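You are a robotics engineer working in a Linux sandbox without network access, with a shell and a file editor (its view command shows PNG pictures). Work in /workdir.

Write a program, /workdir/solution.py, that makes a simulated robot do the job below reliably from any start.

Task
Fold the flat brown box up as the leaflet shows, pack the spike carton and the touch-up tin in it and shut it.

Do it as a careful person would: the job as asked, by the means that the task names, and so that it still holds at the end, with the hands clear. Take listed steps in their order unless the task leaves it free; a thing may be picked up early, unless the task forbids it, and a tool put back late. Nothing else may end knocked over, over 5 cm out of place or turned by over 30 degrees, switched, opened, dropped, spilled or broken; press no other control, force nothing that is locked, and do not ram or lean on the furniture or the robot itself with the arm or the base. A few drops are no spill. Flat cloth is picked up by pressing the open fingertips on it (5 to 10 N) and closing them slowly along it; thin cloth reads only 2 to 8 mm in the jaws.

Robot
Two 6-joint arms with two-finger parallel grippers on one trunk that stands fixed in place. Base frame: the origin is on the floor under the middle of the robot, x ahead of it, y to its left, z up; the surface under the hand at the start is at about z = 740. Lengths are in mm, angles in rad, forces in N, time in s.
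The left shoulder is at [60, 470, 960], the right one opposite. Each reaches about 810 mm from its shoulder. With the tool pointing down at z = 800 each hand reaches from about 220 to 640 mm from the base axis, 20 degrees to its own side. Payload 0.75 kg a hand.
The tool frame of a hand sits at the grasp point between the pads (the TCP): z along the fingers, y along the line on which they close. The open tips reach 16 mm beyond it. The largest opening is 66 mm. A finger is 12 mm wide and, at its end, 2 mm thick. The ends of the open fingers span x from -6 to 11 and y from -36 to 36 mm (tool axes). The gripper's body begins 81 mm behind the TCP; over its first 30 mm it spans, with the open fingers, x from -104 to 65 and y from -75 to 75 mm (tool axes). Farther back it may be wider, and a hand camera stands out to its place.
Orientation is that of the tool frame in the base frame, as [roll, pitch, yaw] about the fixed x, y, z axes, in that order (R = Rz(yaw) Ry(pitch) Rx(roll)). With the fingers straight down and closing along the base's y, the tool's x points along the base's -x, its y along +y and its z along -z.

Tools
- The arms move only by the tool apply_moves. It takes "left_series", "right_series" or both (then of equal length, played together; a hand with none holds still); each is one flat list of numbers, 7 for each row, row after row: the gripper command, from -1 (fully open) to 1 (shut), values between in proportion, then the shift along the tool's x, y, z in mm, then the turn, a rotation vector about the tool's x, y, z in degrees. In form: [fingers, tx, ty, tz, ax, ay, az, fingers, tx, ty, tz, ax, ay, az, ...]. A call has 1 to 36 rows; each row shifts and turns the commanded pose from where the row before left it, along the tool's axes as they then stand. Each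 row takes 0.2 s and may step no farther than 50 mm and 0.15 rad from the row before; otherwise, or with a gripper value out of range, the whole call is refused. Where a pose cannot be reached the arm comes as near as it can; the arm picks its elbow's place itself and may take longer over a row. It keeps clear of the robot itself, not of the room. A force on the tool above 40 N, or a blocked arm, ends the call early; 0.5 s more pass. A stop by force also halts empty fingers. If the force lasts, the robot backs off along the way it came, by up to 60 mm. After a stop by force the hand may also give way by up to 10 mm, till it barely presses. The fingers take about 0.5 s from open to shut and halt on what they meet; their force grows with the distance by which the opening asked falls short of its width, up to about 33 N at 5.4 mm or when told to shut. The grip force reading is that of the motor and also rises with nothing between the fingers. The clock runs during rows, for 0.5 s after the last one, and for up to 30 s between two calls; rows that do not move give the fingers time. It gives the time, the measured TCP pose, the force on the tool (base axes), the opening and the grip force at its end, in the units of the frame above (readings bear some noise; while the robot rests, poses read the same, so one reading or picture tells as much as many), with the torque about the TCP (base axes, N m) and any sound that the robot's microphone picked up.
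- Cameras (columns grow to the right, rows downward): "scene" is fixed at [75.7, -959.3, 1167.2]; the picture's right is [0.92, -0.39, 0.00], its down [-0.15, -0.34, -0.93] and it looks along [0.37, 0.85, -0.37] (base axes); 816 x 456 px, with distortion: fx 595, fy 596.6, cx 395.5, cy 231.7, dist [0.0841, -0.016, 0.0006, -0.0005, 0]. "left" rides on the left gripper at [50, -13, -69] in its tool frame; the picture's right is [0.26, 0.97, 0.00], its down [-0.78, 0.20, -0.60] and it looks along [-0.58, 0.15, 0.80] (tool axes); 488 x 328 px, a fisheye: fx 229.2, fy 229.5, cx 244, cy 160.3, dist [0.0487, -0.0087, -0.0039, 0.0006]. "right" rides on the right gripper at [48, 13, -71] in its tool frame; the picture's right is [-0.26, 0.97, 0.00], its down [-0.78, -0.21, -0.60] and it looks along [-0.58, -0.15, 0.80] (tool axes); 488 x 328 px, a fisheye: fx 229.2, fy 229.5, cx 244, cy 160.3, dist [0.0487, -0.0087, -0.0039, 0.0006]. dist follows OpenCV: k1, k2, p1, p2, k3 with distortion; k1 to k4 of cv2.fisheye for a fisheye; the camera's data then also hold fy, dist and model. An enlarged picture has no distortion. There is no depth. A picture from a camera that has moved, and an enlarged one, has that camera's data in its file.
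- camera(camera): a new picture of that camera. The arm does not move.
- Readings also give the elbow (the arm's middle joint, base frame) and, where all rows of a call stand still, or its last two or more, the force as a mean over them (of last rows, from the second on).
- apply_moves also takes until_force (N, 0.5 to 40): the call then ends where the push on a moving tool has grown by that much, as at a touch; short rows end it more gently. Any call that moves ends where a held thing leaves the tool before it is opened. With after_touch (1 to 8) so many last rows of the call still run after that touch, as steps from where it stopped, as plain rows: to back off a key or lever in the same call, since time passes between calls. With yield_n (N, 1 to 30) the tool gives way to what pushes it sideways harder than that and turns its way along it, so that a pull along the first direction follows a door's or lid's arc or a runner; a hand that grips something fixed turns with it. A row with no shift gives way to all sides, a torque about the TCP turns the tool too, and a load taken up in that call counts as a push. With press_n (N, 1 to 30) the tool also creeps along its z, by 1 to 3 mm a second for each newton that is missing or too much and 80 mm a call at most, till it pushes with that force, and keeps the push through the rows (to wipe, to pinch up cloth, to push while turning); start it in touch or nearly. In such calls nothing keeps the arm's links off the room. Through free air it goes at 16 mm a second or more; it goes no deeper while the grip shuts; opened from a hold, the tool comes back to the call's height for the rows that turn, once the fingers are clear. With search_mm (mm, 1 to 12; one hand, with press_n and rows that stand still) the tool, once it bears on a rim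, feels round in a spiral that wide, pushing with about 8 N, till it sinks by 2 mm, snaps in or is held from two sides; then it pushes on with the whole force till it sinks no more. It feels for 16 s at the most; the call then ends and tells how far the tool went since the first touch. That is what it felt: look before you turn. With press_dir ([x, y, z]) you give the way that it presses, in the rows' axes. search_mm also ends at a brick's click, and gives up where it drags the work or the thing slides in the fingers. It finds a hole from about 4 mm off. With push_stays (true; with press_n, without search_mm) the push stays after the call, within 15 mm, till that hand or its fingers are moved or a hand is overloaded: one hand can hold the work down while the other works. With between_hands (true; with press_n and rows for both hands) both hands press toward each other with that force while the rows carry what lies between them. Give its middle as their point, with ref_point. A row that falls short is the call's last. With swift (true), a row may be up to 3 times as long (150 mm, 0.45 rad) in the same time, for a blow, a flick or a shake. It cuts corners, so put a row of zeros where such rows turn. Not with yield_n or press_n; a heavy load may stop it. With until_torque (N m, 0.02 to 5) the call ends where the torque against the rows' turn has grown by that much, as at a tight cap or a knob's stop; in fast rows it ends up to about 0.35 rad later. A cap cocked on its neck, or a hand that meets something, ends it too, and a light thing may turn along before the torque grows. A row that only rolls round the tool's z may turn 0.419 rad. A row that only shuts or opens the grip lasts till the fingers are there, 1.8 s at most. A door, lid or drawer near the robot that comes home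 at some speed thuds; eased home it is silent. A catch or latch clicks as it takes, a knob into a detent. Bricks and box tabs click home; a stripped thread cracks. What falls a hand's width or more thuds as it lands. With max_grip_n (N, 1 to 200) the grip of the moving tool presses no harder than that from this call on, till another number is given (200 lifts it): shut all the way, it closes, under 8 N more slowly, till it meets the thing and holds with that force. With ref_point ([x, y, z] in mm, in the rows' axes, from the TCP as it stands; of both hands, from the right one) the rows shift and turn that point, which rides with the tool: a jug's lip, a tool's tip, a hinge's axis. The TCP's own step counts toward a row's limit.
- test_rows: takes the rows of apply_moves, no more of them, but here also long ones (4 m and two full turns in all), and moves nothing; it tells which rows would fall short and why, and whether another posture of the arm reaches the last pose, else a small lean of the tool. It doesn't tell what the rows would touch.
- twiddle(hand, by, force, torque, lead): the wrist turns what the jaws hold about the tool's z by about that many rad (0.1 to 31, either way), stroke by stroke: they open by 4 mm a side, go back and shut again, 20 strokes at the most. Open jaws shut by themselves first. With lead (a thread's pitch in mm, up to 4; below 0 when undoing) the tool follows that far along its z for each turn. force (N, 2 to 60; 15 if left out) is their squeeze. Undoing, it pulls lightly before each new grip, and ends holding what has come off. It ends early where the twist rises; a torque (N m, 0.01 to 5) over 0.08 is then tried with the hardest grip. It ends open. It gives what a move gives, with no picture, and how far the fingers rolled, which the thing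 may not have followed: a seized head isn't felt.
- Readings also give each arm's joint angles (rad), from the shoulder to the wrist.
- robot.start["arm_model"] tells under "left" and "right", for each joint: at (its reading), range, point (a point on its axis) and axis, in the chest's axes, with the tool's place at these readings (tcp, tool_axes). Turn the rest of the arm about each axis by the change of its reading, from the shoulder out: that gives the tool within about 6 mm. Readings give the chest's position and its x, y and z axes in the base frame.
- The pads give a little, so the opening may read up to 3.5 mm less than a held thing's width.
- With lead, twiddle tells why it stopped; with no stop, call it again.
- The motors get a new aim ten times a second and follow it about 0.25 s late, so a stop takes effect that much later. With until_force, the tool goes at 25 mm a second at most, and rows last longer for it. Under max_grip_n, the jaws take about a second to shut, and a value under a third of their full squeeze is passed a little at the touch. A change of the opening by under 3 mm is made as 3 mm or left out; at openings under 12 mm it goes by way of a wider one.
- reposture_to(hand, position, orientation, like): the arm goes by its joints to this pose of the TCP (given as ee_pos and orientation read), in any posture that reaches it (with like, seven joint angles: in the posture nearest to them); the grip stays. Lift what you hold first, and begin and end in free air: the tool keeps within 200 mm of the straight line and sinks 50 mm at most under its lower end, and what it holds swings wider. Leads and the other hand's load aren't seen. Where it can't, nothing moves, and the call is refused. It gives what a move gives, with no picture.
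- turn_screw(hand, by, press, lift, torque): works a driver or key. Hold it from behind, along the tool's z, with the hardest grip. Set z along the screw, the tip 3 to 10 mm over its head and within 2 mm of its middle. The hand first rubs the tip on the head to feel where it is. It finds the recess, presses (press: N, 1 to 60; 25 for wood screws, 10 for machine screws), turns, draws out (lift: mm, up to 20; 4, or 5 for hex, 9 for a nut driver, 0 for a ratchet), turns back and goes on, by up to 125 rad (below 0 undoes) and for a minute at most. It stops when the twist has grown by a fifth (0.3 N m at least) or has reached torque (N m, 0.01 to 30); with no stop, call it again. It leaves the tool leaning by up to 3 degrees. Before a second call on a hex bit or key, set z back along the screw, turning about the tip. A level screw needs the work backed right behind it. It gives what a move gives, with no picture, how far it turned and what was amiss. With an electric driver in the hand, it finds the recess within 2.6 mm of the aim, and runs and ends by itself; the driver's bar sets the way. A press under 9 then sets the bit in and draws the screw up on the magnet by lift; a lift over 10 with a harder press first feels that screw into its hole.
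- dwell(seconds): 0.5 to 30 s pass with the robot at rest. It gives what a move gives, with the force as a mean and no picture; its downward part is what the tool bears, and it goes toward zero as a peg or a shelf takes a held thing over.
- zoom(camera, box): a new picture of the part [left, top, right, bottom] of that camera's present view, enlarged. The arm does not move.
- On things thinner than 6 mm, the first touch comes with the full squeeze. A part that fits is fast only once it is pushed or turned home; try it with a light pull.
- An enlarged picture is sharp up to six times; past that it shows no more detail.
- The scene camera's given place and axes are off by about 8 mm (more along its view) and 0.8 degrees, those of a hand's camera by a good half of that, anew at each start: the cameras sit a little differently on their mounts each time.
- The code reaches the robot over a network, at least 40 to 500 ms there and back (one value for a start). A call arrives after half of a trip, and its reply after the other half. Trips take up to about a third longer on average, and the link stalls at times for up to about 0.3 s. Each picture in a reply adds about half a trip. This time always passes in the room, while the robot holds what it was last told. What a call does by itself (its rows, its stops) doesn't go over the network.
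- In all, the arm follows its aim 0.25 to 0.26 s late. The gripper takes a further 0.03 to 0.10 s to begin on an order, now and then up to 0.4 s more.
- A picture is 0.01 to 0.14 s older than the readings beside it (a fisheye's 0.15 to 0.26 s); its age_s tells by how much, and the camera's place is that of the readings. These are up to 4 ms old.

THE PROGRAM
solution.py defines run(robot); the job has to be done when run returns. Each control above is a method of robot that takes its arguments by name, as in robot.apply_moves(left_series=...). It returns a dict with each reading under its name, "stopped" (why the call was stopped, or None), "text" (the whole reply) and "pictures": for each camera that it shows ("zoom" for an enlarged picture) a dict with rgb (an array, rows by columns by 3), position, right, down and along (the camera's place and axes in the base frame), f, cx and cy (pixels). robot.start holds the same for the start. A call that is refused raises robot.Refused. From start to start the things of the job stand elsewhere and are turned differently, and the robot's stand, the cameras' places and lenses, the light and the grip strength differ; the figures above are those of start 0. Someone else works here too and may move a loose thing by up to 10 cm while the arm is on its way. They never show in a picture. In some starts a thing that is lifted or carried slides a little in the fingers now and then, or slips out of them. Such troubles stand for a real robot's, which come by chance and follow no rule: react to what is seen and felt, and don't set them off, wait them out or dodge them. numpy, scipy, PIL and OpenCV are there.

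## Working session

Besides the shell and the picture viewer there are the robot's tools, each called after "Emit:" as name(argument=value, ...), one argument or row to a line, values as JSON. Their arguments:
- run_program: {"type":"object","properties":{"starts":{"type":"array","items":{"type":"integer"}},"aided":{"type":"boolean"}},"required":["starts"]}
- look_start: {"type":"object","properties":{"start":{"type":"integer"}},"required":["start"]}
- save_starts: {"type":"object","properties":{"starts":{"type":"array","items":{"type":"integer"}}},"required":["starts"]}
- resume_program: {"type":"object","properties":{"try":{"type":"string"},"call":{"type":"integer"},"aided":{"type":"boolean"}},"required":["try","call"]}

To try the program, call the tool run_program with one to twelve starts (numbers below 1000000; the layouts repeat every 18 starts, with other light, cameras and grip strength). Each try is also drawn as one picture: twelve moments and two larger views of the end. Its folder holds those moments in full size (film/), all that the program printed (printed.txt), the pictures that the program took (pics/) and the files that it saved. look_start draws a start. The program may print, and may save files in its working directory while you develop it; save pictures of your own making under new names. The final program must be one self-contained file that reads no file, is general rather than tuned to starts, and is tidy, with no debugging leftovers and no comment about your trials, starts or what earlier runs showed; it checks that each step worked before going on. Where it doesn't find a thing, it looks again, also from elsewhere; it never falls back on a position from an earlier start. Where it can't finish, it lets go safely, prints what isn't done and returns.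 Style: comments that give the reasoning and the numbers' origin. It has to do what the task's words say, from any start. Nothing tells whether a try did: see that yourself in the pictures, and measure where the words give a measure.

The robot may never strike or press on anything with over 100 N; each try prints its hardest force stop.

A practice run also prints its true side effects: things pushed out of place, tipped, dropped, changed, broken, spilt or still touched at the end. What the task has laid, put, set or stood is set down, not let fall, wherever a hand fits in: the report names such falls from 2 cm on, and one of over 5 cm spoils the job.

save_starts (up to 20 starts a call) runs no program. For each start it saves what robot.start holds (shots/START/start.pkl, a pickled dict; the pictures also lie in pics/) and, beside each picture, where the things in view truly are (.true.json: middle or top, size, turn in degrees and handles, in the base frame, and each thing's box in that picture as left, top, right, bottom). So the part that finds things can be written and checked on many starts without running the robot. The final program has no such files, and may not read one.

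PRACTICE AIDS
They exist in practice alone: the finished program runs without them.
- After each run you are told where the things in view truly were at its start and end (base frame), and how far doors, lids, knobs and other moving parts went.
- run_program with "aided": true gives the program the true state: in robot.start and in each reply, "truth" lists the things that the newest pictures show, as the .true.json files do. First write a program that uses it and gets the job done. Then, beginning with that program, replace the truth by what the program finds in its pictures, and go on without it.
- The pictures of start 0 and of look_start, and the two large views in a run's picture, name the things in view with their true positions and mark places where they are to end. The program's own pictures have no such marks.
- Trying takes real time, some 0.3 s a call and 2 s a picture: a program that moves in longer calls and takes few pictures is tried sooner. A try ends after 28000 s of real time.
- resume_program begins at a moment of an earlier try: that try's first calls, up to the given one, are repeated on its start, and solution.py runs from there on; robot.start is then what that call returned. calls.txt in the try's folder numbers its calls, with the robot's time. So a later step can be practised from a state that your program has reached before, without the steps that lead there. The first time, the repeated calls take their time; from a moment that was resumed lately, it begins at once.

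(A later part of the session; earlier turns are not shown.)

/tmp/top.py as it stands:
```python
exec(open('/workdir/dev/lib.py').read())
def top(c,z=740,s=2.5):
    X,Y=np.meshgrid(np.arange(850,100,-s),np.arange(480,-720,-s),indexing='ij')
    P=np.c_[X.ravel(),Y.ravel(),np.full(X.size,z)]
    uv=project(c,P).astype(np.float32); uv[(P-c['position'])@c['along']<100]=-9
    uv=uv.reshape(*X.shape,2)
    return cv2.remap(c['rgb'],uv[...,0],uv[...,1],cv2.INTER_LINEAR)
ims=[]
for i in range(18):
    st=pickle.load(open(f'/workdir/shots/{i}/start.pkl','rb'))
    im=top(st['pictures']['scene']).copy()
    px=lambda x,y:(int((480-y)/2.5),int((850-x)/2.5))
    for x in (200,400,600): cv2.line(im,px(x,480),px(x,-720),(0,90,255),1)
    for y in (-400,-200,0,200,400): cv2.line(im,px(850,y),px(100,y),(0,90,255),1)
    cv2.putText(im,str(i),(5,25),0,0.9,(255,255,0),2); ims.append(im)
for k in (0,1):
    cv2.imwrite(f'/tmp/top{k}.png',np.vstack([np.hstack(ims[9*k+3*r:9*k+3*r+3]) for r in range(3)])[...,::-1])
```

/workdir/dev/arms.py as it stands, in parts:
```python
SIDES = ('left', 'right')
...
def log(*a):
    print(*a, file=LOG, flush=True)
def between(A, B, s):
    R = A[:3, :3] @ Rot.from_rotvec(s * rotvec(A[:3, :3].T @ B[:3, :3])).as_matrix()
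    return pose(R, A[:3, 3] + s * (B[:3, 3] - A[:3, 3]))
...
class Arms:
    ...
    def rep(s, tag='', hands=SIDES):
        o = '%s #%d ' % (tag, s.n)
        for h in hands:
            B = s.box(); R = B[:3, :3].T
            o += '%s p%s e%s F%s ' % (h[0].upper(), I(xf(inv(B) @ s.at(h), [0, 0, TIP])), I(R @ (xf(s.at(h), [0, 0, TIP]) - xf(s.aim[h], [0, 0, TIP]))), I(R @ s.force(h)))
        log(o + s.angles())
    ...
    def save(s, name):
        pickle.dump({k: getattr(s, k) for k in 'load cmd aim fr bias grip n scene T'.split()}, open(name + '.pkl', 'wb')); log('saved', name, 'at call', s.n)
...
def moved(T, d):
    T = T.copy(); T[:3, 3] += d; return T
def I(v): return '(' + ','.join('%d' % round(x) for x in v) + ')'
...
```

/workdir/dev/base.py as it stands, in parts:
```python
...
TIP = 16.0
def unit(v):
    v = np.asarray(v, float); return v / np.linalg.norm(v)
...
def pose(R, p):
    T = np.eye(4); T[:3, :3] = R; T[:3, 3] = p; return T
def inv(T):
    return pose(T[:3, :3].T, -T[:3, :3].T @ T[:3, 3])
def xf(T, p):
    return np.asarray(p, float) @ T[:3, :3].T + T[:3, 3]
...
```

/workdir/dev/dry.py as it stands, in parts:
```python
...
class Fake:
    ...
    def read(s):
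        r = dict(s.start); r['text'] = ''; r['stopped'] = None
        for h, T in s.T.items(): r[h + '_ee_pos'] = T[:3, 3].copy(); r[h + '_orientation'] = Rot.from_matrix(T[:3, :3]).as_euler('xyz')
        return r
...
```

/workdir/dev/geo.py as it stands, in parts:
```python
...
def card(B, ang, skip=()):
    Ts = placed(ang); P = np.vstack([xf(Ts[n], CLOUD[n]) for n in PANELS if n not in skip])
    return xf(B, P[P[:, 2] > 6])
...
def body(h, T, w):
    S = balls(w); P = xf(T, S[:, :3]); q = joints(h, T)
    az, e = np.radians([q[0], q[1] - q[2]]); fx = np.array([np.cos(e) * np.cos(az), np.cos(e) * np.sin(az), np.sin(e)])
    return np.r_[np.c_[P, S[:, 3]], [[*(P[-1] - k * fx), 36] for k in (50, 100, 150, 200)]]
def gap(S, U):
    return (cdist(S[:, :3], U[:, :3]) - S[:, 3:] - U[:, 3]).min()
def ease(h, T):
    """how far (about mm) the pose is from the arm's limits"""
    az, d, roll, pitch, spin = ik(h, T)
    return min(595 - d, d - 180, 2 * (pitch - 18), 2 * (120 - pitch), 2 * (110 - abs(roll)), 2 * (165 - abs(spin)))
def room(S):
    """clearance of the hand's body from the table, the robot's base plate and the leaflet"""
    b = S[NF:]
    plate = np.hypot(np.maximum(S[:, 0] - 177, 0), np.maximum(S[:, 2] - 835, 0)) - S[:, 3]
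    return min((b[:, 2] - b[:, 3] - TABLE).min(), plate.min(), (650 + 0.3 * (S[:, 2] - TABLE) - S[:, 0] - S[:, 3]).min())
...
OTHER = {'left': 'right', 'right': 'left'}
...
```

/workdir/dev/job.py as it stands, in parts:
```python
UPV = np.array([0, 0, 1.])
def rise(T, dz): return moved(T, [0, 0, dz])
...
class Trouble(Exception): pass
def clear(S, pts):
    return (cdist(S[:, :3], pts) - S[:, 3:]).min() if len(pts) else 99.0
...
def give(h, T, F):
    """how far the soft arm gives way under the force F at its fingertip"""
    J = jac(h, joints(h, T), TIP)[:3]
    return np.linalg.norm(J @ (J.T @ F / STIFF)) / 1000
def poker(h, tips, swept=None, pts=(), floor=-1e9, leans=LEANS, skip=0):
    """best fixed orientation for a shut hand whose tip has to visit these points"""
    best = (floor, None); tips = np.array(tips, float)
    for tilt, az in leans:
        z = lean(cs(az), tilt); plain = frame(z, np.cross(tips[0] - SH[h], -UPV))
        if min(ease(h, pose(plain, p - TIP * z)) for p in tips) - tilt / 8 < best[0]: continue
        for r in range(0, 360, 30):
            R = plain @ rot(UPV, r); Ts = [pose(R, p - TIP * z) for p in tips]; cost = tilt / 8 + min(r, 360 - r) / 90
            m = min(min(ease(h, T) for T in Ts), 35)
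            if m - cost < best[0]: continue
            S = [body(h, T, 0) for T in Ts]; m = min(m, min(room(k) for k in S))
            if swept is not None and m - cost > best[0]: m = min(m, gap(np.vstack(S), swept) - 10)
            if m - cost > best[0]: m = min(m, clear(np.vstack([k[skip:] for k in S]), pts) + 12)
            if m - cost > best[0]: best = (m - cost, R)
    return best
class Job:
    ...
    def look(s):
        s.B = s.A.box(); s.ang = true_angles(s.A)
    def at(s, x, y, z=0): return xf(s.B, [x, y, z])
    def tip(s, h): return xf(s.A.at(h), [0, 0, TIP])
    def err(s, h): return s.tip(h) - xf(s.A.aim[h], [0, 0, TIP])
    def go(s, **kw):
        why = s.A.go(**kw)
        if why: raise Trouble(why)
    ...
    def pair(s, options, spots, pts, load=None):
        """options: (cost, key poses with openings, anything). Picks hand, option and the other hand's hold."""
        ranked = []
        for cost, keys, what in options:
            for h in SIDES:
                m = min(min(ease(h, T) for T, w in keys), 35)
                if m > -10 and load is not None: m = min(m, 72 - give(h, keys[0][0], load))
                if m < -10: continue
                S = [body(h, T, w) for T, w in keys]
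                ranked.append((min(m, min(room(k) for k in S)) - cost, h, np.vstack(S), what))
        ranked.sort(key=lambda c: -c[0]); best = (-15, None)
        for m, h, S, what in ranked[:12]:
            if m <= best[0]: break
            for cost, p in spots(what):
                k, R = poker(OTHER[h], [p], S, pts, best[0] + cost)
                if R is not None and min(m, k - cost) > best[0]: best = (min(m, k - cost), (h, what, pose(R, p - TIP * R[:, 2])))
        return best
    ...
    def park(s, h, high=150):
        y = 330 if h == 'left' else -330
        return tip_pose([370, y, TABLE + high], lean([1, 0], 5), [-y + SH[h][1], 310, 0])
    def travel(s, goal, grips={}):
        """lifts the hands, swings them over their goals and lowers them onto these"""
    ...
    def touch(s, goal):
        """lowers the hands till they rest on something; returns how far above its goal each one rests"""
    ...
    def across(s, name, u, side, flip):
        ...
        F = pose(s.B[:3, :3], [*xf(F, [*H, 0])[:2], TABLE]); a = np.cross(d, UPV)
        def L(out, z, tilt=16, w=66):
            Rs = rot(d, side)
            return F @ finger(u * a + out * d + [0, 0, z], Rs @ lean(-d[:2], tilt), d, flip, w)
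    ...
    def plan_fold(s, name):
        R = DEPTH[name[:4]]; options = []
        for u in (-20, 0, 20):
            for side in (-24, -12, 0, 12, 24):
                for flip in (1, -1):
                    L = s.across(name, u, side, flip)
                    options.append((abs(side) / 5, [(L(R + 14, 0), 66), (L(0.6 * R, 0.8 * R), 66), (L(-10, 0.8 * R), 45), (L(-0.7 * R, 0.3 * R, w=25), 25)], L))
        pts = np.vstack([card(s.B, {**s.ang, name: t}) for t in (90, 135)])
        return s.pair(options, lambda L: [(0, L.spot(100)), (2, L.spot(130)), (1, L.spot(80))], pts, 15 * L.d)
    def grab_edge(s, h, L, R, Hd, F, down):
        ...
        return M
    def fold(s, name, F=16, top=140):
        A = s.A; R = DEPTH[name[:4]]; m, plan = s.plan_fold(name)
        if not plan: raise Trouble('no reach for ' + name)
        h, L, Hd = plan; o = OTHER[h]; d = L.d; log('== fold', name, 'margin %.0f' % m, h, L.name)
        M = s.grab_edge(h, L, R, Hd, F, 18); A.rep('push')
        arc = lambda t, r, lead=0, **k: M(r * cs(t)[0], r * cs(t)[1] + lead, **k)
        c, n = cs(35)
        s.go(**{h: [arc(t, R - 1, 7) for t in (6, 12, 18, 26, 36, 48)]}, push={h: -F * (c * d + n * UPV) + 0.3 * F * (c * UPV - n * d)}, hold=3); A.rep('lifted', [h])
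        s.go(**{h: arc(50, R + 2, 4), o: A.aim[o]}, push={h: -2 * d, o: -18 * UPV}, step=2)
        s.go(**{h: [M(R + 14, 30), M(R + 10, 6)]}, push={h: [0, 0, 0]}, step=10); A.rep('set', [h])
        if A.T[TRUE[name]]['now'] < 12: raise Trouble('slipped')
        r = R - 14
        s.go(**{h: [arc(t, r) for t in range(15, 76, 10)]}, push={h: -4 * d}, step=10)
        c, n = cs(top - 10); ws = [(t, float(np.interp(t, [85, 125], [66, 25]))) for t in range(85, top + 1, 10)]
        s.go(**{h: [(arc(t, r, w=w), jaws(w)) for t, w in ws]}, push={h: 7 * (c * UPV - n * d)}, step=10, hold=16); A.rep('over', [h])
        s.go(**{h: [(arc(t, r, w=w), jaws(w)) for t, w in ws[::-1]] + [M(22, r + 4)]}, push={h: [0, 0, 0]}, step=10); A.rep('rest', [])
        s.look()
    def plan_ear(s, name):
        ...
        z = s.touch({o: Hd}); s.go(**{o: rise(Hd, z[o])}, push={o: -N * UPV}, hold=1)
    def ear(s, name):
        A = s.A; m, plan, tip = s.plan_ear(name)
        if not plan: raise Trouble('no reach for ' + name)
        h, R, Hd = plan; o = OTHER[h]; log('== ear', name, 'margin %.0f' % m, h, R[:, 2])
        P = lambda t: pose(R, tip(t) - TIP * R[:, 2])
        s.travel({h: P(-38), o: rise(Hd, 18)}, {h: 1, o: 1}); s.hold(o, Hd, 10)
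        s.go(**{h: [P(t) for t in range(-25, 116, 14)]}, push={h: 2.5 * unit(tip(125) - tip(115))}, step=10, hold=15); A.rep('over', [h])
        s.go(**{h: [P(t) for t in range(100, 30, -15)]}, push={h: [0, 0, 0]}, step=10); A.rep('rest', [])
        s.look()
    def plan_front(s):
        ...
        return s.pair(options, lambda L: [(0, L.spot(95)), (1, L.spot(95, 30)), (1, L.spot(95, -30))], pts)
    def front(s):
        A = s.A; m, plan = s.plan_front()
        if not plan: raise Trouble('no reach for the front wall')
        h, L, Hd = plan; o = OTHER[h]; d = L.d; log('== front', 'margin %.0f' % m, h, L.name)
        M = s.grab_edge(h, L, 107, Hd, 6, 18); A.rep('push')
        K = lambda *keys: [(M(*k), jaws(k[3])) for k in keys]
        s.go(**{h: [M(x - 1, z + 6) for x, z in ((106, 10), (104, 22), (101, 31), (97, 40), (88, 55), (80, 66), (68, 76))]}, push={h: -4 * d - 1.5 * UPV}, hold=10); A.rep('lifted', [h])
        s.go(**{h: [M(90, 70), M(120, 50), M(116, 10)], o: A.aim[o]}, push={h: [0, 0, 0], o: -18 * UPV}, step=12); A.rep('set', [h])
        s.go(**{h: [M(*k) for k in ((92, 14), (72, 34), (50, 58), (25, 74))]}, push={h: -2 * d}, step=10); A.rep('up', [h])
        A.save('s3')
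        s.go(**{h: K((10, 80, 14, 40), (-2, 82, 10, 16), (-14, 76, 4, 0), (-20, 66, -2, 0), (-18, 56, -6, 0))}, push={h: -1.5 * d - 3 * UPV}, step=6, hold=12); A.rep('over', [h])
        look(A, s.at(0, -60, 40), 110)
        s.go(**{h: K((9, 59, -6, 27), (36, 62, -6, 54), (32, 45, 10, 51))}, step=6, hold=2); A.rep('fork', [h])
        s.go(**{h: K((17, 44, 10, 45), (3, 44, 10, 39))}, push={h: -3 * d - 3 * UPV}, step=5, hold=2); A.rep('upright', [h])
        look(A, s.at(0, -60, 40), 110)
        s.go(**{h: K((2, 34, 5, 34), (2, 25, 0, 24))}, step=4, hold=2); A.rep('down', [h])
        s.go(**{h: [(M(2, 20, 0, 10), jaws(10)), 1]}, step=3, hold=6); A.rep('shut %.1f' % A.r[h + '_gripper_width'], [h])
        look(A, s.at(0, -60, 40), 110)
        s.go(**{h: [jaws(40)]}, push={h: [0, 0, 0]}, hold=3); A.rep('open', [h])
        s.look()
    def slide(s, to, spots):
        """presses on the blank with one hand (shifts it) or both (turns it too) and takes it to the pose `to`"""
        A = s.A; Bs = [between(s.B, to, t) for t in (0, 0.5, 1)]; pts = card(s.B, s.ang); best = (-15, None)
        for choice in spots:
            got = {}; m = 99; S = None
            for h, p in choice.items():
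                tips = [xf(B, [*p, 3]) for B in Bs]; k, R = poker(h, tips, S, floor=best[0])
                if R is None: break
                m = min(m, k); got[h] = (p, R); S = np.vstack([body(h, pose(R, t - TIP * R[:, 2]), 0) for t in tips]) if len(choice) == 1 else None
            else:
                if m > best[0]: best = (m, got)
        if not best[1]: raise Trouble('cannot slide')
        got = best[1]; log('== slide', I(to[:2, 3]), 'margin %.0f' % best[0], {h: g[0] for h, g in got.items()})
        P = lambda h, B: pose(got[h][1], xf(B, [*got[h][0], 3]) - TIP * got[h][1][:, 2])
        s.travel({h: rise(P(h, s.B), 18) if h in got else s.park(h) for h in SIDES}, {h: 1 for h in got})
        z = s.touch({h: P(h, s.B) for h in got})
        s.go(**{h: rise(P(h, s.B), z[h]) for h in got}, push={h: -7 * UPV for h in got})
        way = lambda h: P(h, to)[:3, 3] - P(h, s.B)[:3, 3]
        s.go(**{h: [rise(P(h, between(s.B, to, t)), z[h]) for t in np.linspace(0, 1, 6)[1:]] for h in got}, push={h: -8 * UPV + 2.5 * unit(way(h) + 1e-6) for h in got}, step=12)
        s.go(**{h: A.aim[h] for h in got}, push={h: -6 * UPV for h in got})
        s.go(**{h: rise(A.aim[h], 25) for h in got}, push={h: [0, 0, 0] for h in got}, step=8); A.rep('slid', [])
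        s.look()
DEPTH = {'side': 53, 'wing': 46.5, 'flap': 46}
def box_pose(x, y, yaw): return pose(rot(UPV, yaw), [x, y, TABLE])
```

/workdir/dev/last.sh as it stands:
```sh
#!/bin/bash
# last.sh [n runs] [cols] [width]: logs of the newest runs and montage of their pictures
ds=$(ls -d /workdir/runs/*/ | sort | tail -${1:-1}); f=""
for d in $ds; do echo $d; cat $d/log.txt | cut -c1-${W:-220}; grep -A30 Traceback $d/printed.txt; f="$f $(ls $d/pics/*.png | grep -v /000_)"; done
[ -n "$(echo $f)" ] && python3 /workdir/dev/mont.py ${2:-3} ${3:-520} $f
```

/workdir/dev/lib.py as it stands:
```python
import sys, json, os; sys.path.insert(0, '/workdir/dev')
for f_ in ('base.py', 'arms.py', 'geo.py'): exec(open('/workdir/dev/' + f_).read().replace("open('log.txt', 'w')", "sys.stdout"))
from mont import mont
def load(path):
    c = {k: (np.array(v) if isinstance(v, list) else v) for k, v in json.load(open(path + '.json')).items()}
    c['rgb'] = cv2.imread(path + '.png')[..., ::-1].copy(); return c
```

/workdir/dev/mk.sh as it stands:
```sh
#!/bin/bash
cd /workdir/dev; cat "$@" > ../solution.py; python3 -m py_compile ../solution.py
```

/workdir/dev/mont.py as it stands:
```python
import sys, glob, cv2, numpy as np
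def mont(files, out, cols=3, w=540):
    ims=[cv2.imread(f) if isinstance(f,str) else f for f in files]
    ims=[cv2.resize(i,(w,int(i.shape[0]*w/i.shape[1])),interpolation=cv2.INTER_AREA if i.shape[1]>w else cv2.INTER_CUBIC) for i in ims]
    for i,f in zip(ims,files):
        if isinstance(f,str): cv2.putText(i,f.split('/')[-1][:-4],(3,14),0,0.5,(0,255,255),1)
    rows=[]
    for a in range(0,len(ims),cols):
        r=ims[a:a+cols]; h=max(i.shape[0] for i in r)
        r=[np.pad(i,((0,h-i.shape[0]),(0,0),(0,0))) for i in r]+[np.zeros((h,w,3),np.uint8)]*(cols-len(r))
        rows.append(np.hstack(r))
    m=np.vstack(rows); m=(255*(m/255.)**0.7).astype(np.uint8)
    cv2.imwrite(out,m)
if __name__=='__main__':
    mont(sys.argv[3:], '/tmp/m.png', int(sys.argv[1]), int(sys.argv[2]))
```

View /tmp/top0.png

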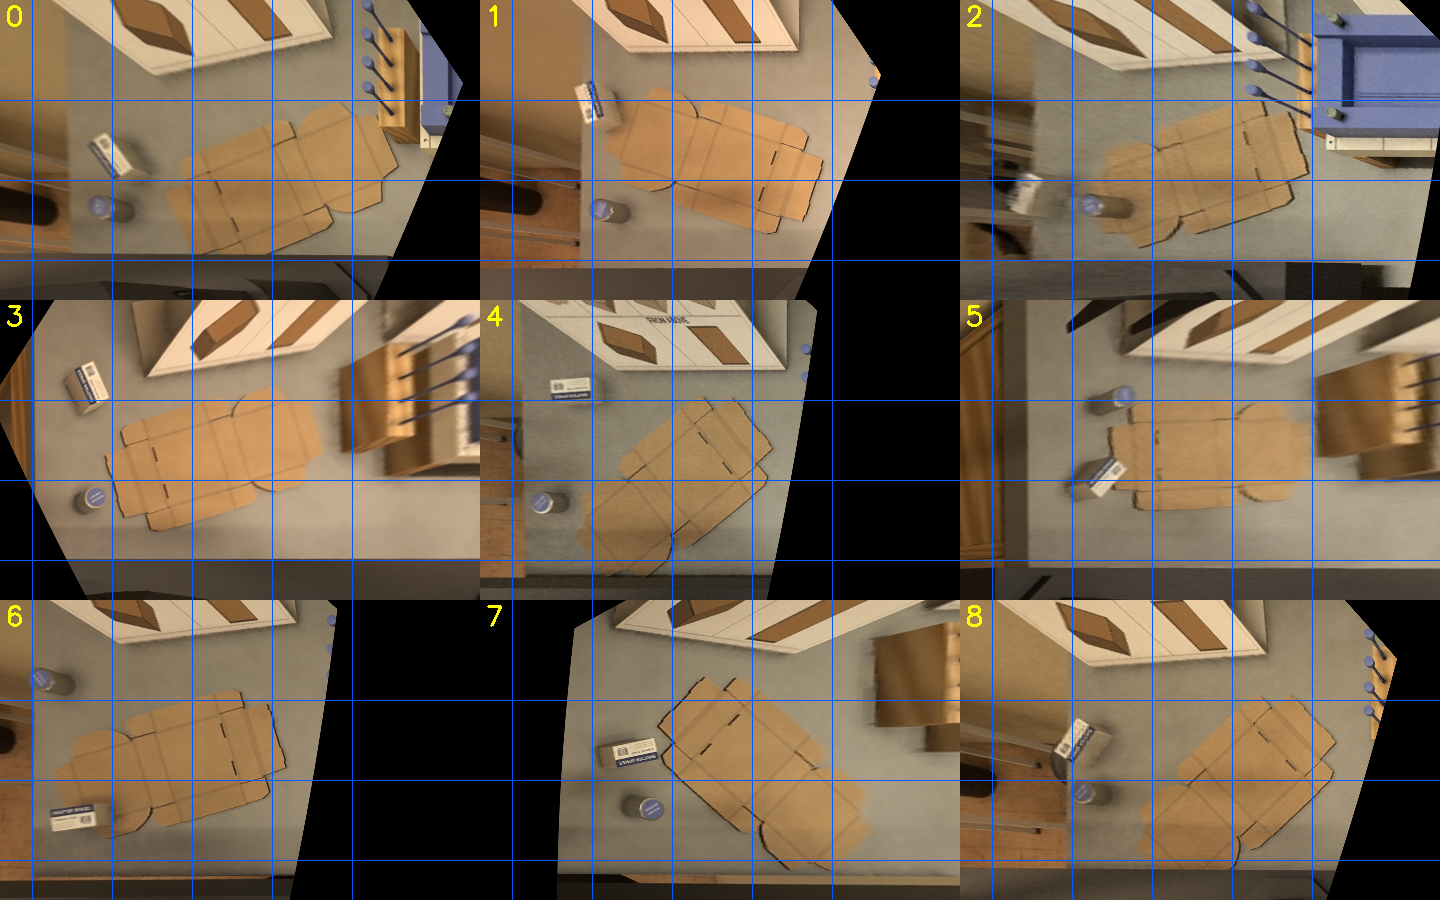

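View /tmp/top1.png

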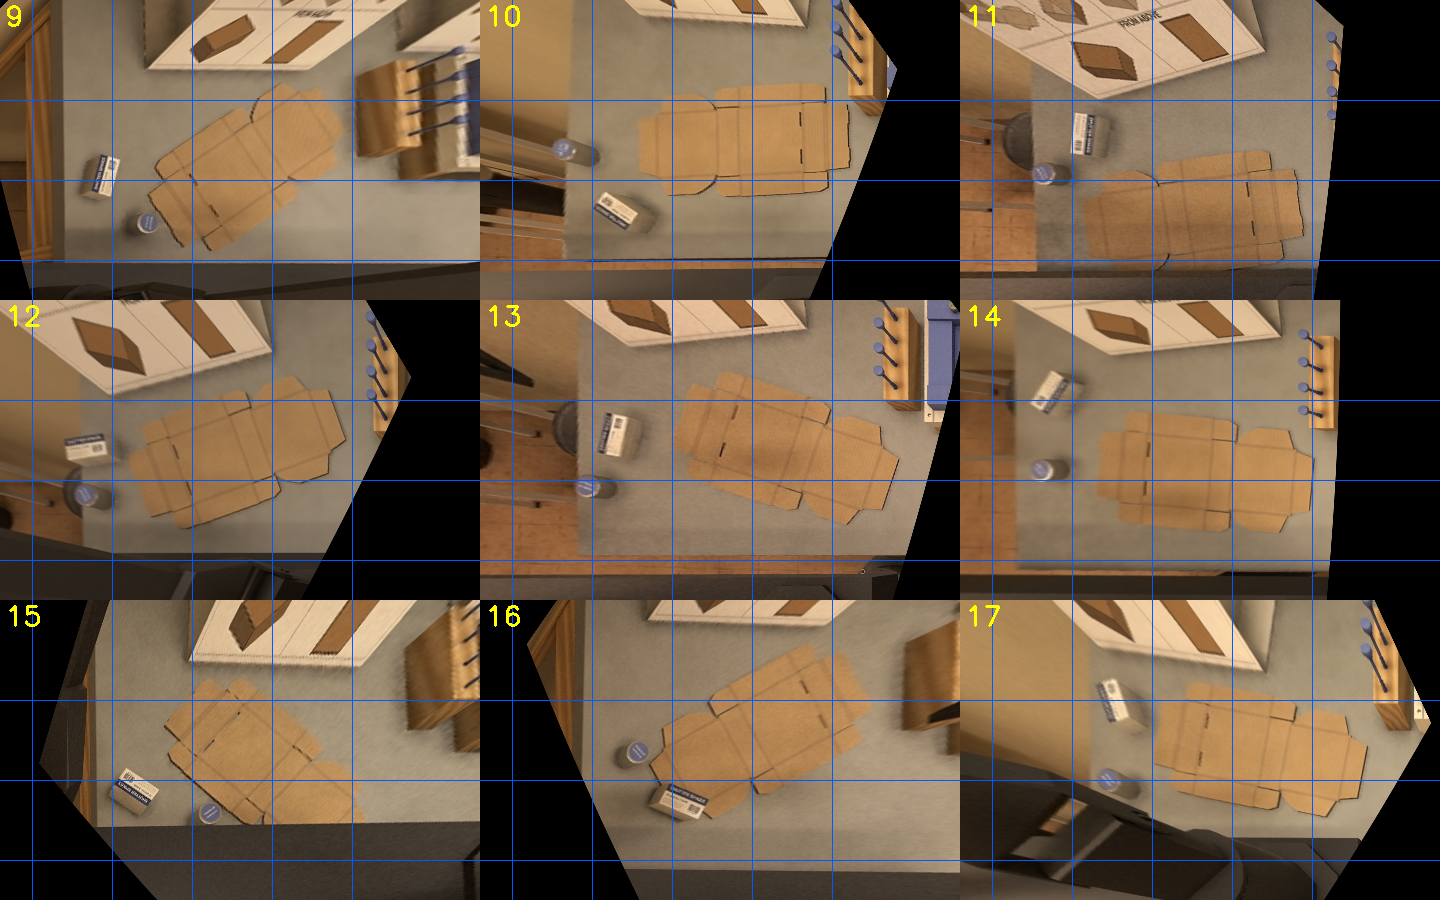

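```bash
cd /workdir/dev
sed -i 's/def L(out, z, tilt=16, w=66)/def L(out, z, tilt=12, w=66)/' job.py
cat > /tmp/map2.py <<'E'
exec(open('/workdir/dev/lib.py').read()); exec(open('/workdir/dev/job.py').read())
J=Job.__new__(Job); J.ang={}
def f(p): return '%3.0f%s '%(p[0],p[1][0][0] if p[1] else '-')
for yaw in map(int,sys.argv[1:]):
  print('yaw',yaw)
  for x in (385,405):
    for y in (-150,-110,-70):
        J.B=box_pose(x,y,yaw); o='%d %d: '%(x,y)
        near,far=('L','R') if abs(yaw)<90 else ('R','L')
        J.ang={}; o+='far'+f(J.plan_fold('side'+far)); J.ang={'side'+far:75}; o+='near'+f(J.plan_fold('side'+near))
        J.ang={'sideR':78,'sideL':78}; o+=' ears'
        for e in ('fear'+near,'fear'+far,'bear'+near,'bear'+far): o+=f(J.plan_ear(e))
        J.ang={'sideR':80,'sideL':80,'fearR':75,'fearL':75,'bearR':75,'bearL':75}; o+=' front'+f(J.plan_front())
        print(o,flush=True)
E
time (timeout 550 python3 /tmp/map2.py 0 -8 > /tmp/a.txt &  timeout 550 python3 /tmp/map2.py 180 188 > /tmp/b.txt; wait); cat /tmp/a.txt /tmp/b.txt
```

```text
yaw 0
385 -150: far 16r near-12r  ears 26r  27r  22l  -5r  front 14r 
385 -110: far 12r near -7r  ears 30r  31r  31l  27l  front 15r 
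385 -70: far  3r near -8r  ears 30r  32r  31l  28l  front 14r 
405 -150: far 14r near -9r  ears 28r  27r  26l  -7r  front 10r 
405 -110: far 11r near  0r  ears 30r  31r  33l  13l  front 14r 
405 -70: far  1r near  2r  ears 30r  32r  31l  31l  front 14r 
yaw -8
385 -150: far 15r near-13r  ears 21r  21r  24l  -1r  front 13r 
385 -110: far  7r near-10l  ears 29r  31r  32l   5r  front 15r 
385 -70: far -2r near -4l  ears 30r  31r  31l  30l  front 15r 
405 -150: far 12r near-13r  ears 20r  21r  25l  -2r  front 11r 
405 -110: far  5r near -3r  ears 30r  31r  33l   4r  front 15r 
405 -70: far -4r near -1r  ears 30r  31r  33l  19l  front 15r 
yaw 180
385 -150: far 16r near-12r  ears 22l  -5r  26r  27r  front-15- 
385 -110: far 12r near -7r  ears 31l  27l  30r  31r  front -7l 
385 -70: far  3r near -8r  ears 31l  28l  30r  32r  front 10l 
405 -150: far 14r near -9r  ears 26l  -7r  28r  27r  front-15- 
405 -110: far 11r near  0r  ears 33l  13l  30r  31r  front -8l 
405 -70: far  1r near  2r  ears 31l  31l  30r  32r  front  9l 
yaw 188
385 -150: far 18r near -8r  ears 24l  11l  25r  27r  front-15- 
385 -110: far 16r near -6r  ears 32l  30l  30r  32r  front -4l 
385 -70: far -5r near -4r  ears 32l  31l  31r  32r  front  9l 
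405 -150: far  9r near-15-  ears 27l  -0l  28r  26r  front-15- 
405 -110: far -2r near -2r  ears 32l  31l  30r  31r  front-11l 
405 -70: far-15- near  2r  ears 31l  31l  31r  31r  front  5l 
real	1m9.417s
user	2m9.176s
sys	0m0.192s
```

```bash
cd /workdir/dev; cat > /tmp/map3.py <<'E'
exec(open('/workdir/dev/lib.py').read()); exec(open('/workdir/dev/job.py').read())
J=Job.__new__(Job)
for x,y,yaw in [(395,-130,0),(395,-130,8),(400,-100,4),(400,-100,10),(430,-60,5),(430,0,5),(450,0,5),(420,-120,25)]:
  for name in ('sideL','sideR'):
    J.B=box_pose(x,y,yaw); J.ang={'sideR':75} if name=='sideL' else {}
    m,p=J.plan_fold(name)
    if not p: print(x,y,yaw,name,'none'); continue
    h,L,Hd=p; R=53; keys=[(L(R + 14, 0), 66), (L(0.6 * R, 0.8 * R), 66), (L(-10, 0.8 * R), 45), (L(-0.7 * R, 0.3 * R, w=25), 25)]
    S=np.vstack([body(h,T,w) for T,w in keys]); U=body(OTHER[h],Hd,0)
    print(x,y,yaw,name,'m%.0f'%m,h,L.name,'ease',I([ease(h,T) for T,w in keys]),'room',I([room(body(h,T,w)) for T,w in keys]),'give %.0f'%give(h,keys[0][0],15*L.d),'| holder ease %.0f room %.0f'%(ease(OTHER[h],Hd),room(U)),'gap',I([gap(body(h,T,w),U) for T,w in keys]),'z',Hd[:3,2].round(2)*10,I(xf(inv(J.B)@Hd,[0,0,16])))
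E
python3 /tmp/map3.py
```

```text
395 -130 0 sideL m-5 right (20, -12, 1) ease (2,18,23,15) room (0,53,87,69) give 41 | holder ease 3 room 23 gap (62,34,12,12) z [-0.  -5.9 -8.1] (44,20,3)
395 -130 0 sideR m13 right (20, 24, -1) ease (42,74,82,74) room (41,83,83,53) give 52 | holder ease 22 room 44 gap (65,41,30,29) z [ 2.9 -5.1 -8.1] (-13,-20,3)
395 -130 8 sideL m-3 right (20, 0, 1) ease (28,44,49,41) room (-1,52,86,81) give 40 | holder ease 10 room 30 gap (63,43,26,15) z [-0.  -5.9 -8.1] (44,20,3)
395 -130 8 sideR m16 right (20, 24, 1) ease (21,54,93,85) room (54,100,100,69) give 45 | holder ease 22 room 24 gap (99,67,47,38) z [ 2.9 -5.1 -8.1] (-43,-20,3)
400 -100 4 sideL m1 right (20, -12, 1) ease (6,23,28,21) room (6,57,93,69) give 44 | holder ease 26 room 30 gap (69,47,28,19) z [-0.  -5.9 -8.1] (43,20,3)
400 -100 4 sideR m9 right (20, 24, 1) ease (14,46,83,82) room (53,100,100,69) give 55 | holder ease 23 room 33 gap (91,60,34,31) z [ 5.1 -2.9 -8.1] (-14,-20,3)
400 -100 10 sideL m-1 right (20, -12, 1) ease (1,20,27,20) room (7,59,94,69) give 39 | holder ease 31 room 23 gap (73,43,21,21) z [-0.  -5.9 -8.1] (43,20,3)
400 -100 10 sideR m-8 right (20, 24, 1) ease (-3,30,69,75) room (48,95,100,69) give 50 | holder ease 21 room 33 gap (90,57,33,30) z [ 5.1 -2.9 -8.1] (-14,-20,3)
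430 -60 5 sideL m4 right (20, -12, 1) ease (18,34,41,35) room (34,83,100,69) give 54 | holder ease 34 room 30 gap (69,46,32,22) z [-0.  -5.9 -8.1] (44,20,3)
430 -60 5 sideR none
430 0 5 sideL m5 right (-20, -12, 1) ease (23,39,47,41) room (38,86,100,69) give 60 | holder ease 44 room 30 gap (69,45,33,23) z [-0.  -5.9 -8.1] (44,-20,3)
430 0 5 sideR none
450 0 5 sideL m6 right (-20, -12, 1) ease (26,42,51,45) room (58,100,100,69) give 61 | holder ease 29 room 30 gap (68,45,32,24) z [-0.  -5.9 -8.1] (44,-20,3)
450 0 5 sideR none
420 -120 25 sideL m-1 right (20, 0, -1) ease (15,35,43,35) room (31,78,111,83) give 27 | holder ease 15 room 23 gap (78,50,24,16) z [-0.  -5.9 -8.1] (44,20,3)
420 -120 25 sideR none
```

```bash
cd /workdir/dev; python3 - <<'E'
s=open('job.py').read()
a=s.index("    def slide(s, to, spots):"); b=s.index("DEPTH = ")
s=s[:a]+'''    def slide(s, x, y, yaw, about=0):
        """presses on the blank with both hands and takes its point (0, about) to x, y"""
        A = s.A; to = box_pose(x, y, yaw + (0 if s.B[0, 0] > 0 else 180)) @ pose(np.eye(3), [0, -about, 0])
        mid = pose(np.eye(3), [0, 70, 0]); at = lambda t: between(s.B @ mid, to @ mid, t) @ inv(mid)
        Bs = [at(t) for t in (0, 0.5, 1)]; best = (-15, None)
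        a, b = ('right', 'left') if s.B[0, 0] > 0 else ('left', 'right')
        ys = [(u, v) for u in (-110, -30, 20) for v in (110, 170, 230) if 190 < v - u < 290 and (u > -80 or s.ang.get('front', 0) < 5)]
        for choice in [{a: u, b: v} for u, v in ys] + [{h: u} for h in SIDES for u in (0, 200)]:
            got = {}; m = 35 if len(choice) == 2 else -2; S = None
            for h, p in choice.items():
                tips = [xf(B, [0, p, 3]) for B in Bs]; k, R = poker(h, tips, S, [card(B, s.ang) for B in Bs], best[0])
                m = min(m, k)
                if R is None or m <= best[0]: break
                got[h] = (p, R); S = [body(h, pose(R, t - TIP * R[:, 2]), 0) for t in tips]
            else: best = (m, got)
        if not best[1]: raise Trouble('cannot slide')
        got = best[1]; log('== slide', I(to[:2, 3]), 'margin %.0f' % best[0], {h: g[0] for h, g in got.items()})
        P = lambda h, B: pose(got[h][1], xf(B, [0, got[h][0], 3]) - TIP * got[h][1][:, 2])
        s.travel({h: rise(P(h, s.B), 18) if h in got else s.park(h) for h in SIDES}, {h: 1 for h in got})
        z = s.touch({h: P(h, s.B) for h in got})
        s.go(**{h: rise(P(h, s.B), z[h]) for h in got}, push={h: -6 * UPV for h in got})
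        off = {h: s.err(h) * [1, 1, 0] + z[h] * UPV for h in got}
        way = lambda h: P(h, to)[:3, 3] - P(h, s.B)[:3, 3]
        s.go(**{h: [moved(P(h, at(t)), off[h]) for t in np.linspace(0, 1, 6)[1:]] for h in got}, push={h: -6 * UPV + 2 * unit(way(h) + 1e-6) for h in got}, step=14)
        goal = {h: xf(A.aim[h], [0, 0, TIP]) for h in got}
        for _ in range(3):
            lag = {h: (goal[h] - s.tip(h)) * [1, 1, 0] for h in got}; log('   lag', [I(v) for v in lag.values()])
            if max(np.linalg.norm(v) for v in lag.values()) < 4: break
            s.go(**{h: moved(A.aim[h], lag[h]) for h in got}, step=8)
        s.go(**{h: moved(A.aim[h], s.err(h) * [1, 1, 0]) for h in got}, push={h: -4 * UPV for h in got})
        s.go(**{h: rise(A.aim[h], 25) for h in got}, push={h: [0, 0, 0] for h in got}, step=8); A.rep('slid', [])
        s.look()
    def ready(s, plan, station, need=3):
        """slides the blank to the station unless the step is in easy reach where it lies"""
        got = plan()
        for _ in range(3):
            x, y, yaw, about = station; R = s.B[:3, :3] * np.sign(s.B[0, 0])
            there = np.linalg.norm(s.at(0, about)[:2] - (x, y)) < 7 and abs(np.degrees(np.arctan2(R[1, 0], R[0, 0])) - yaw) < 2.5
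            if got[0] >= need or there: break
            s.slide(*station); got = plan()
        if not got[1]: raise Trouble('out of reach')
        return got
'''+s[b:]
s=s.replace('''            if swept is not None and m - cost > best[0]: m = min(m, gap(np.vstack(S), swept) - 10)
            if m - cost > best[0]: m = min(m, clear(np.vstack([k[skip:] for k in S]), pts) + 12)''','''            if swept is not None and m - cost > best[0]: m = min(m, min(gap(k, u) for k, u in zip(S, swept)) - 10)
            if m - cost > best[0]: m = min([m] + [clear(k[skip:], u) + 12 for k, u in zip(S, pts)])''')
s=s.replace("k, R = poker(OTHER[h], [p], S, pts, best[0] + cost)","k, R = poker(OTHER[h], [p], [S], [pts], best[0] + cost)")
s=s.replace('''    def fold(s, name, F=16, top=140):
        A = s.A; R = DEPTH[name[:4]]; m, plan = s.plan_fold(name)
        if not plan: raise Trouble('no reach for ' + name)
''','''    def fold(s, name, station, F=15, top=140):
        A = s.A; R = DEPTH[name[:4]]; m, plan = s.ready(lambda: s.plan_fold(name), station)
''')
s=s.replace('''    def ear(s, name):
        A = s.A; m, plan, tip = s.plan_ear(name)
        if not plan: raise Trouble('no reach for ' + name)
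''','''    def ear(s, name, station):
        A = s.A; m, plan, tip = s.ready(lambda: s.plan_ear(name), station, 8)
''')
s=s.replace('''    def front(s):
        A = s.A; m, plan = s.plan_front()
        if not plan: raise Trouble('no reach for the front wall')
''','''    def front(s, station):
        A = s.A; m, plan = s.ready(s.plan_front, station, 8)
''')
s=s.replace("[(0, L.spot(100)), (2, L.spot(130)), (1, L.spot(80))]","[(0, L.spot(100)), (1, L.spot(125)), (2, L.spot(150)), (1, L.spot(80))]")
open('job.py','w').write(s)
E
cat > e18.py <<'E'
def run(robot):
    J = Job(robot); A = J.A
    near, far = ('L', 'R') if J.B[0, 0] > 0 else ('R', 'L')
    J.fold('side' + near, (405, -105, 3, 0))
    J.fold('side' + far, (392, -125, 3, 0))
    A.save('s1')
    for n in ('bear' + near, 'bear' + far, 'fear' + near, 'fear' + far): J.ear(n, (395, -70, 0, 0))
    look(A, J.at(0, 0, 30), 130)
    A.save('s2')
    J.front((395, -90 if near == 'L' else -45, 0, 0))
E
./mk.sh base.py arms.py geo.py job.py e18.py && echo ok
```

```text
ok
```

Emit:
run_program(
  starts=[3,4],
  aided=true,
)

```text
start 3: the program crashed; ended at 22 s after 12 calls; force stops 0; side effects: kit box is still touched; picture: runs/024_start3/film.png
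truly, at the start (base frame, mm): flat brown box middle [442.0, 9.0, 742.0], turned -164.0 degrees; spike carton middle [620.0, 271.0, 750.0], turned 24.0 degrees; flat brown box inside top [442.0, 8.0, 743.0], turned -164.0 degrees; touch-up tin middle [347.0, 264.0, 750.0], turned 120.0 degrees; flat brown box right side middle [333.0, -23.0, 742.0], turned to -0.0 degrees (shut 90.0, open 0.0); flat brown box right front ear middle [303.0, 81.0, 742.0], turned to -0.0 degrees (shut 90.0, open 0.0); flat brown box right back ear middle [364.0, -126.0, 742.0], turned to -0.0 degrees (shut 90.0, open 0.0); flat brown box inner wall middle [395.0, 170.0, 742.0], turned to 0.0 degrees (shut 90.0, open 0.0); flat brown box wall top middle [403.0, 142.0, 742.0], turned to -0.0 degrees (shut 90.0, open 0.0); flat brown box front wall middle [411.0, 113.0, 742.0], turned to 0.0 degrees (shut 90.0, open 0.0); flat brown box back wall middle [473.0, -94.0, 742.0], turned to -0.1 degrees (shut 90.0, open 0.0); flat brown box right lid wing middle [404.0, -225.0, 741.0], turned to -0.0 degrees (shut 90.0, open 0.0); flat brown box left front ear middle [520.0, 144.0, 742.0], turned to -0.0 degrees (shut 90.0, open 0.0); flat brown box left side middle [551.0, 41.0, 742.0], turned to -0.0 degrees (shut 90.0, open 0.0); flat brown box lid middle [502.0, -193.0, 741.0], turned to 0.1 degrees (shut 90.0, open 0.0); flat brown box left back ear middle [581.0, -62.0, 742.0], turned to -0.0 degrees (shut 90.0, open 0.0)
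truly, at the end (base frame, mm): flat brown box middle [446.0, 15.0, 741.0], turned -163.0 degrees; spike carton middle [620.0, 271.0, 750.0], turned 24.0 degrees; flat brown box inside top [446.0, 13.0, 743.0], turned -163.0 degrees; touch-up tin middle [347.0, 264.0, 750.0], turned 120.0 degrees; flat brown box right side middle [337.0, -17.0, 742.0], turned to 0.1 degrees (shut 90.0, open 0.0); flat brown box left side middle [554.0, 47.0, 742.0], turned to 0.3 degrees (shut 90.0, open 0.0); flat brown box right back ear middle [368.0, -120.0, 742.0], turned to 0.0 degrees (shut 90.0, open 0.0); flat brown box left back ear middle [585.0, -56.0, 742.0], turned to 0.1 degrees (shut 90.0, open 0.0); flat brown box back wall middle [477.0, -89.0, 741.0], turned to 0.1 degrees (shut 90.0, open 0.0); flat brown box left front ear middle [524.0, 150.0, 742.0], turned to 0.2 degrees (shut 90.0, open 0.0); flat brown box front wall middle [415.0, 119.0, 742.0], turned to 0.1 degrees (shut 90.0, open 0.0); flat brown box right front ear middle [307.0, 86.0, 742.0], turned to 0.1 degrees (shut 90.0, open 0.0); flat brown box wall top middle [407.0, 147.0, 742.0], turned to -0.0 degrees (shut 90.0, open 0.0); flat brown box inner wall middle [398.0, 176.0, 742.0], turned to -0.0 degrees (shut 90.0, open 0.0); flat brown box right lid wing middle [409.0, -220.0, 742.0], turned to 0.0 degrees (shut 90.0, open 0.0); flat brown box left lid wing middle [605.0, -162.0, 742.0], turned to 0.0 degrees (shut 90.0, open 0.0)
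truly, parts that move: flat brown box right side turns from 90 (shut) to 0 (open) degrees: -0 at the start, -0 to 0.2 on the way, 0.1 at the end; flat brown box right front ear turns from 90 (shut) to 0 (open) degrees: -0 at the start, -0 to 0.1 on the way, 0.1 at the end; flat brown box right back ear turns from 90 (shut) to 0 (open) degrees: -0 at the start, -0 to -0 on the way, 0 at the end; flat brown box inner wall turns from 90 (shut) to 0 (open) degrees: 0 at the start, 0 to 0 on the way, -0 at the end; flat brown box wall top turns from 90 (shut) to 0 (open) degrees: -0 at the start, -0 to -0 on the way, -0 at the end; flat brown box front wall turns from 90 (shut) to 0 (open) degrees: 0 at the start, 0 to 0.1 on the way, 0.1 at the end; flat brown box back wall turns from 90 (shut) to 0 (open) degrees: -0.1 at the start, -0.1 to 0.1 on the way, 0.1 at the end; flat brown box right lid wing turns from 90 (shut) to 0 (open) degrees: -0 at the start, -0 to -0 on the way, 0 at the end
Traceback (most recent call last):
  File "solution.py", line 500, in run
    J.fold('side' + near, (405, -105, 3, 0))
    ~~~~~~^^^^^^^^^^^^^^^^^^^^^^^^^^^^^^^^^^
  File "solution.py", line 394, in fold
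    if A.T[TRUE[name]]['now'] < 12: raise Trouble('slipped')
                                    ^^^^^^^^^^^^^^^^^^^^^^^^
<run_path>.Trouble: slipped

start 4: the program crashed; ended at 21 s after 13 calls; force stops 0; side effects: kit box is still touched; picture: runs/024_start4/film.png
truly, at the start (base frame, mm): flat brown box middle [428.0, -48.0, 741.0], turned 39.0 degrees; spike carton middle [625.0, 221.0, 750.0], turned 93.0 degrees; flat brown box inside top [427.0, -47.0, 743.0], turned 39.0 degrees; touch-up tin middle [354.0, 295.0, 750.0], turned -46.0 degrees; flat brown box right lid wing middle [374.0, 183.0, 741.0], turned to 0.0 degrees (shut 90.0, open 0.0); flat brown box right back ear middle [449.0, 106.0, 741.0], turned to 0.0 degrees (shut 90.0, open 0.0); flat brown box left back ear middle [273.0, -35.0, 741.0], turned to 0.0 degrees (shut 90.0, open 0.0); flat brown box lid middle [296.0, 116.0, 741.0], turned to 0.0 degrees (shut 90.0, open 0.0); flat brown box left side middle [340.0, -119.0, 741.0], turned to -0.0 degrees (shut 90.0, open 0.0); flat brown box lid flap middle [234.0, 193.0, 741.0], turned to 0.0 degrees (shut 90.0, open 0.0); flat brown box back wall middle [360.0, 36.0, 741.0], turned to -0.0 degrees (shut 90.0, open 0.0); flat brown box left lid wing middle [214.0, 55.0, 741.0], turned to 0.0 degrees (shut 90.0, open 0.0); flat brown box left front ear middle [407.0, -203.0, 741.0], turned to -0.0 degrees (shut 90.0, open 0.0); flat brown box right side middle [516.0, 22.0, 741.0], turned to -0.0 degrees (shut 90.0, open 0.0); flat brown box front wall middle [496.0, -133.0, 741.0], turned to -0.0 degrees (shut 90.0, open 0.0); flat brown box wall top middle [515.0, -156.0, 741.0], turned to -0.0 degrees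 (shut 90.0, open 0.0)
truly, at the end (base frame, mm): flat brown box middle [433.0, -41.0, 741.0], turned 40.0 degrees; spike carton middle [625.0, 221.0, 750.0], turned 93.0 degrees; flat brown box inside top [432.0, -40.0, 743.0], turned 40.0 degrees; touch-up tin middle [354.0, 295.0, 750.0], turned -46.0 degrees; flat brown box left side middle [347.0, -114.0, 742.0], turned to 0.2 degrees (shut 90.0, open 0.0); flat brown box right side middle [520.0, 32.0, 742.0], turned to 0.2 degrees (shut 90.0, open 0.0); flat brown box left front ear middle [416.0, -196.0, 742.0], turned to 0.1 degrees (shut 90.0, open 0.0); flat brown box front wall middle [503.0, -124.0, 742.0], turned to 0.0 degrees (shut 90.0, open 0.0); flat brown box right front ear middle [589.0, -51.0, 742.0], turned to 0.2 degrees (shut 90.0, open 0.0); flat brown box back wall middle [364.0, 41.0, 741.0], turned to 0.0 degrees (shut 90.0, open 0.0); flat brown box wall top middle [523.0, -147.0, 742.0], turned to 0.0 degrees (shut 90.0, open 0.0); flat brown box right back ear middle [450.0, 114.0, 742.0], turned to 0.3 degrees (shut 90.0, open 0.0); flat brown box left back ear middle [278.0, -32.0, 742.0], turned to 0.3 degrees (shut 90.0, open 0.0); flat brown box inner wall middle [542.0, -169.0, 742.0], turned to -0.0 degrees (shut 90.0, open 0.0); flat brown box lid middle [297.0, 120.0, 742.0], turned to -0.0 degrees (shut 90.0, open 0.0); flat brown box right lid wing middle [373.0, 189.0, 742.0], turned to 0.0 degrees (shut 90.0, open 0.0)
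truly, parts that move: flat brown box right lid wing turns from 90 (shut) to 0 (open) degrees: 0 at the start, 0 to 0 on the way, 0 at the end; flat brown box right back ear turns from 90 (shut) to 0 (open) degrees: 0 at the start, 0 to 0.3 on the way, 0.3 at the end; flat brown box left back ear turns from 90 (shut) to 0 (open) degrees: 0 at the start, 0 to 0.3 on the way, 0.3 at the end; flat brown box lid turns from 90 (shut) to 0 (open) degrees: 0 at the start, 0 to 0 on the way, -0 at the end; flat brown box left side turns from 90 (shut) to 0 (open) degrees: -0 at the start, -0 to 0.2 on the way, 0.2 at the end; flat brown box lid flap turns from 90 (shut) to 0 (open) degrees: 0 at the start, 0 to 0 on the way, 0 at the end; flat brown box back wall turns from 90 (shut) to 0 (open) degrees: -0 at the start, -0 to -0 on the way, 0 at the end; flat brown box left lid wing turns from 90 (shut) to 0 (open) degrees: 0 at the start, 0 to 0 on the way, 0 at the end
Traceback (most recent call last):
  File "solution.py", line 500, in run
    J.fold('side' + near, (405, -105, 3, 0))
    ~~~~~~^^^^^^^^^^^^^^^^^^^^^^^^^^^^^^^^^^
  File "solution.py", line 394, in fold
    if A.T[TRUE[name]]['now'] < 12: raise Trouble('slipped')
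                                    ^^^^^^^^^^^^^^^^^^^^^^^^
<run_path>.Trouble: slipped
```

```bash
cd /workdir; dev/last.sh 2 2>&1 | grep -v '^ *File\|^ *\^\|^ *~\|Traceback'
```

```text
/workdir/runs/024_start3/
== fold sideR margin 19 right (-20, -12, 1)
edge z(7,0) off-2 #8 L p(-64,21,9) e(-2,-1,-1) F(-4,8,16) R p(107,21,7) e(3,-1,2) F(12,4,8) box(443,12,741) y-164 t0 
push #9 L p(-63,22,9) e(-5,-4,-1) F(-12,5,16) R p(107,23,8) e(-4,1,2) F(10,-4,4) box(446,15,741) y-163 t0 
lifted #10 R p(62,62,49) e(-31,40,-3) F(1,0,-4) box(446,15,741) y-163 t0 
set #12 R p(123,21,14) e(2,-1,1) F(6,4,2) box(446,15,741) y-163 t0 
    J.fold('side' + near, (405, -105, 3, 0))
    if A.T[TRUE[name]]['now'] < 12: raise Trouble('slipped')
<run_path>.Trouble: slipped
/workdir/runs/024_start4/
== fold sideL margin 25 right (-20, -24, -1)
edge z(7,-3) off-5 #9 L p(39,-20,9) e(9,2,-1) F(2,-5,18) R p(-110,-22,2) e(0,2,2) F(-14,-1,7) box(433,-42,741) y40 t0 
push #10 L p(38,-20,9) e(9,2,-1) F(10,-5,17) R p(-111,-21,3) e(1,3,2) F(-15,0,0) box(434,-41,741) y40 t0 
lifted #11 R p(-82,-32,49) e(11,-7,1) F(0,0,-5) box(434,-41,741) y40 t0 
set #13 R p(-120,-25,9) e(1,0,1) F(-3,-1,3) box(433,-41,741) y40 t0 
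    J.fold('side' + near, (405, -105, 3, 0))
    if A.T[TRUE[name]]['now'] < 12: raise Trouble('slipped')
<run_path>.Trouble: slipped
```

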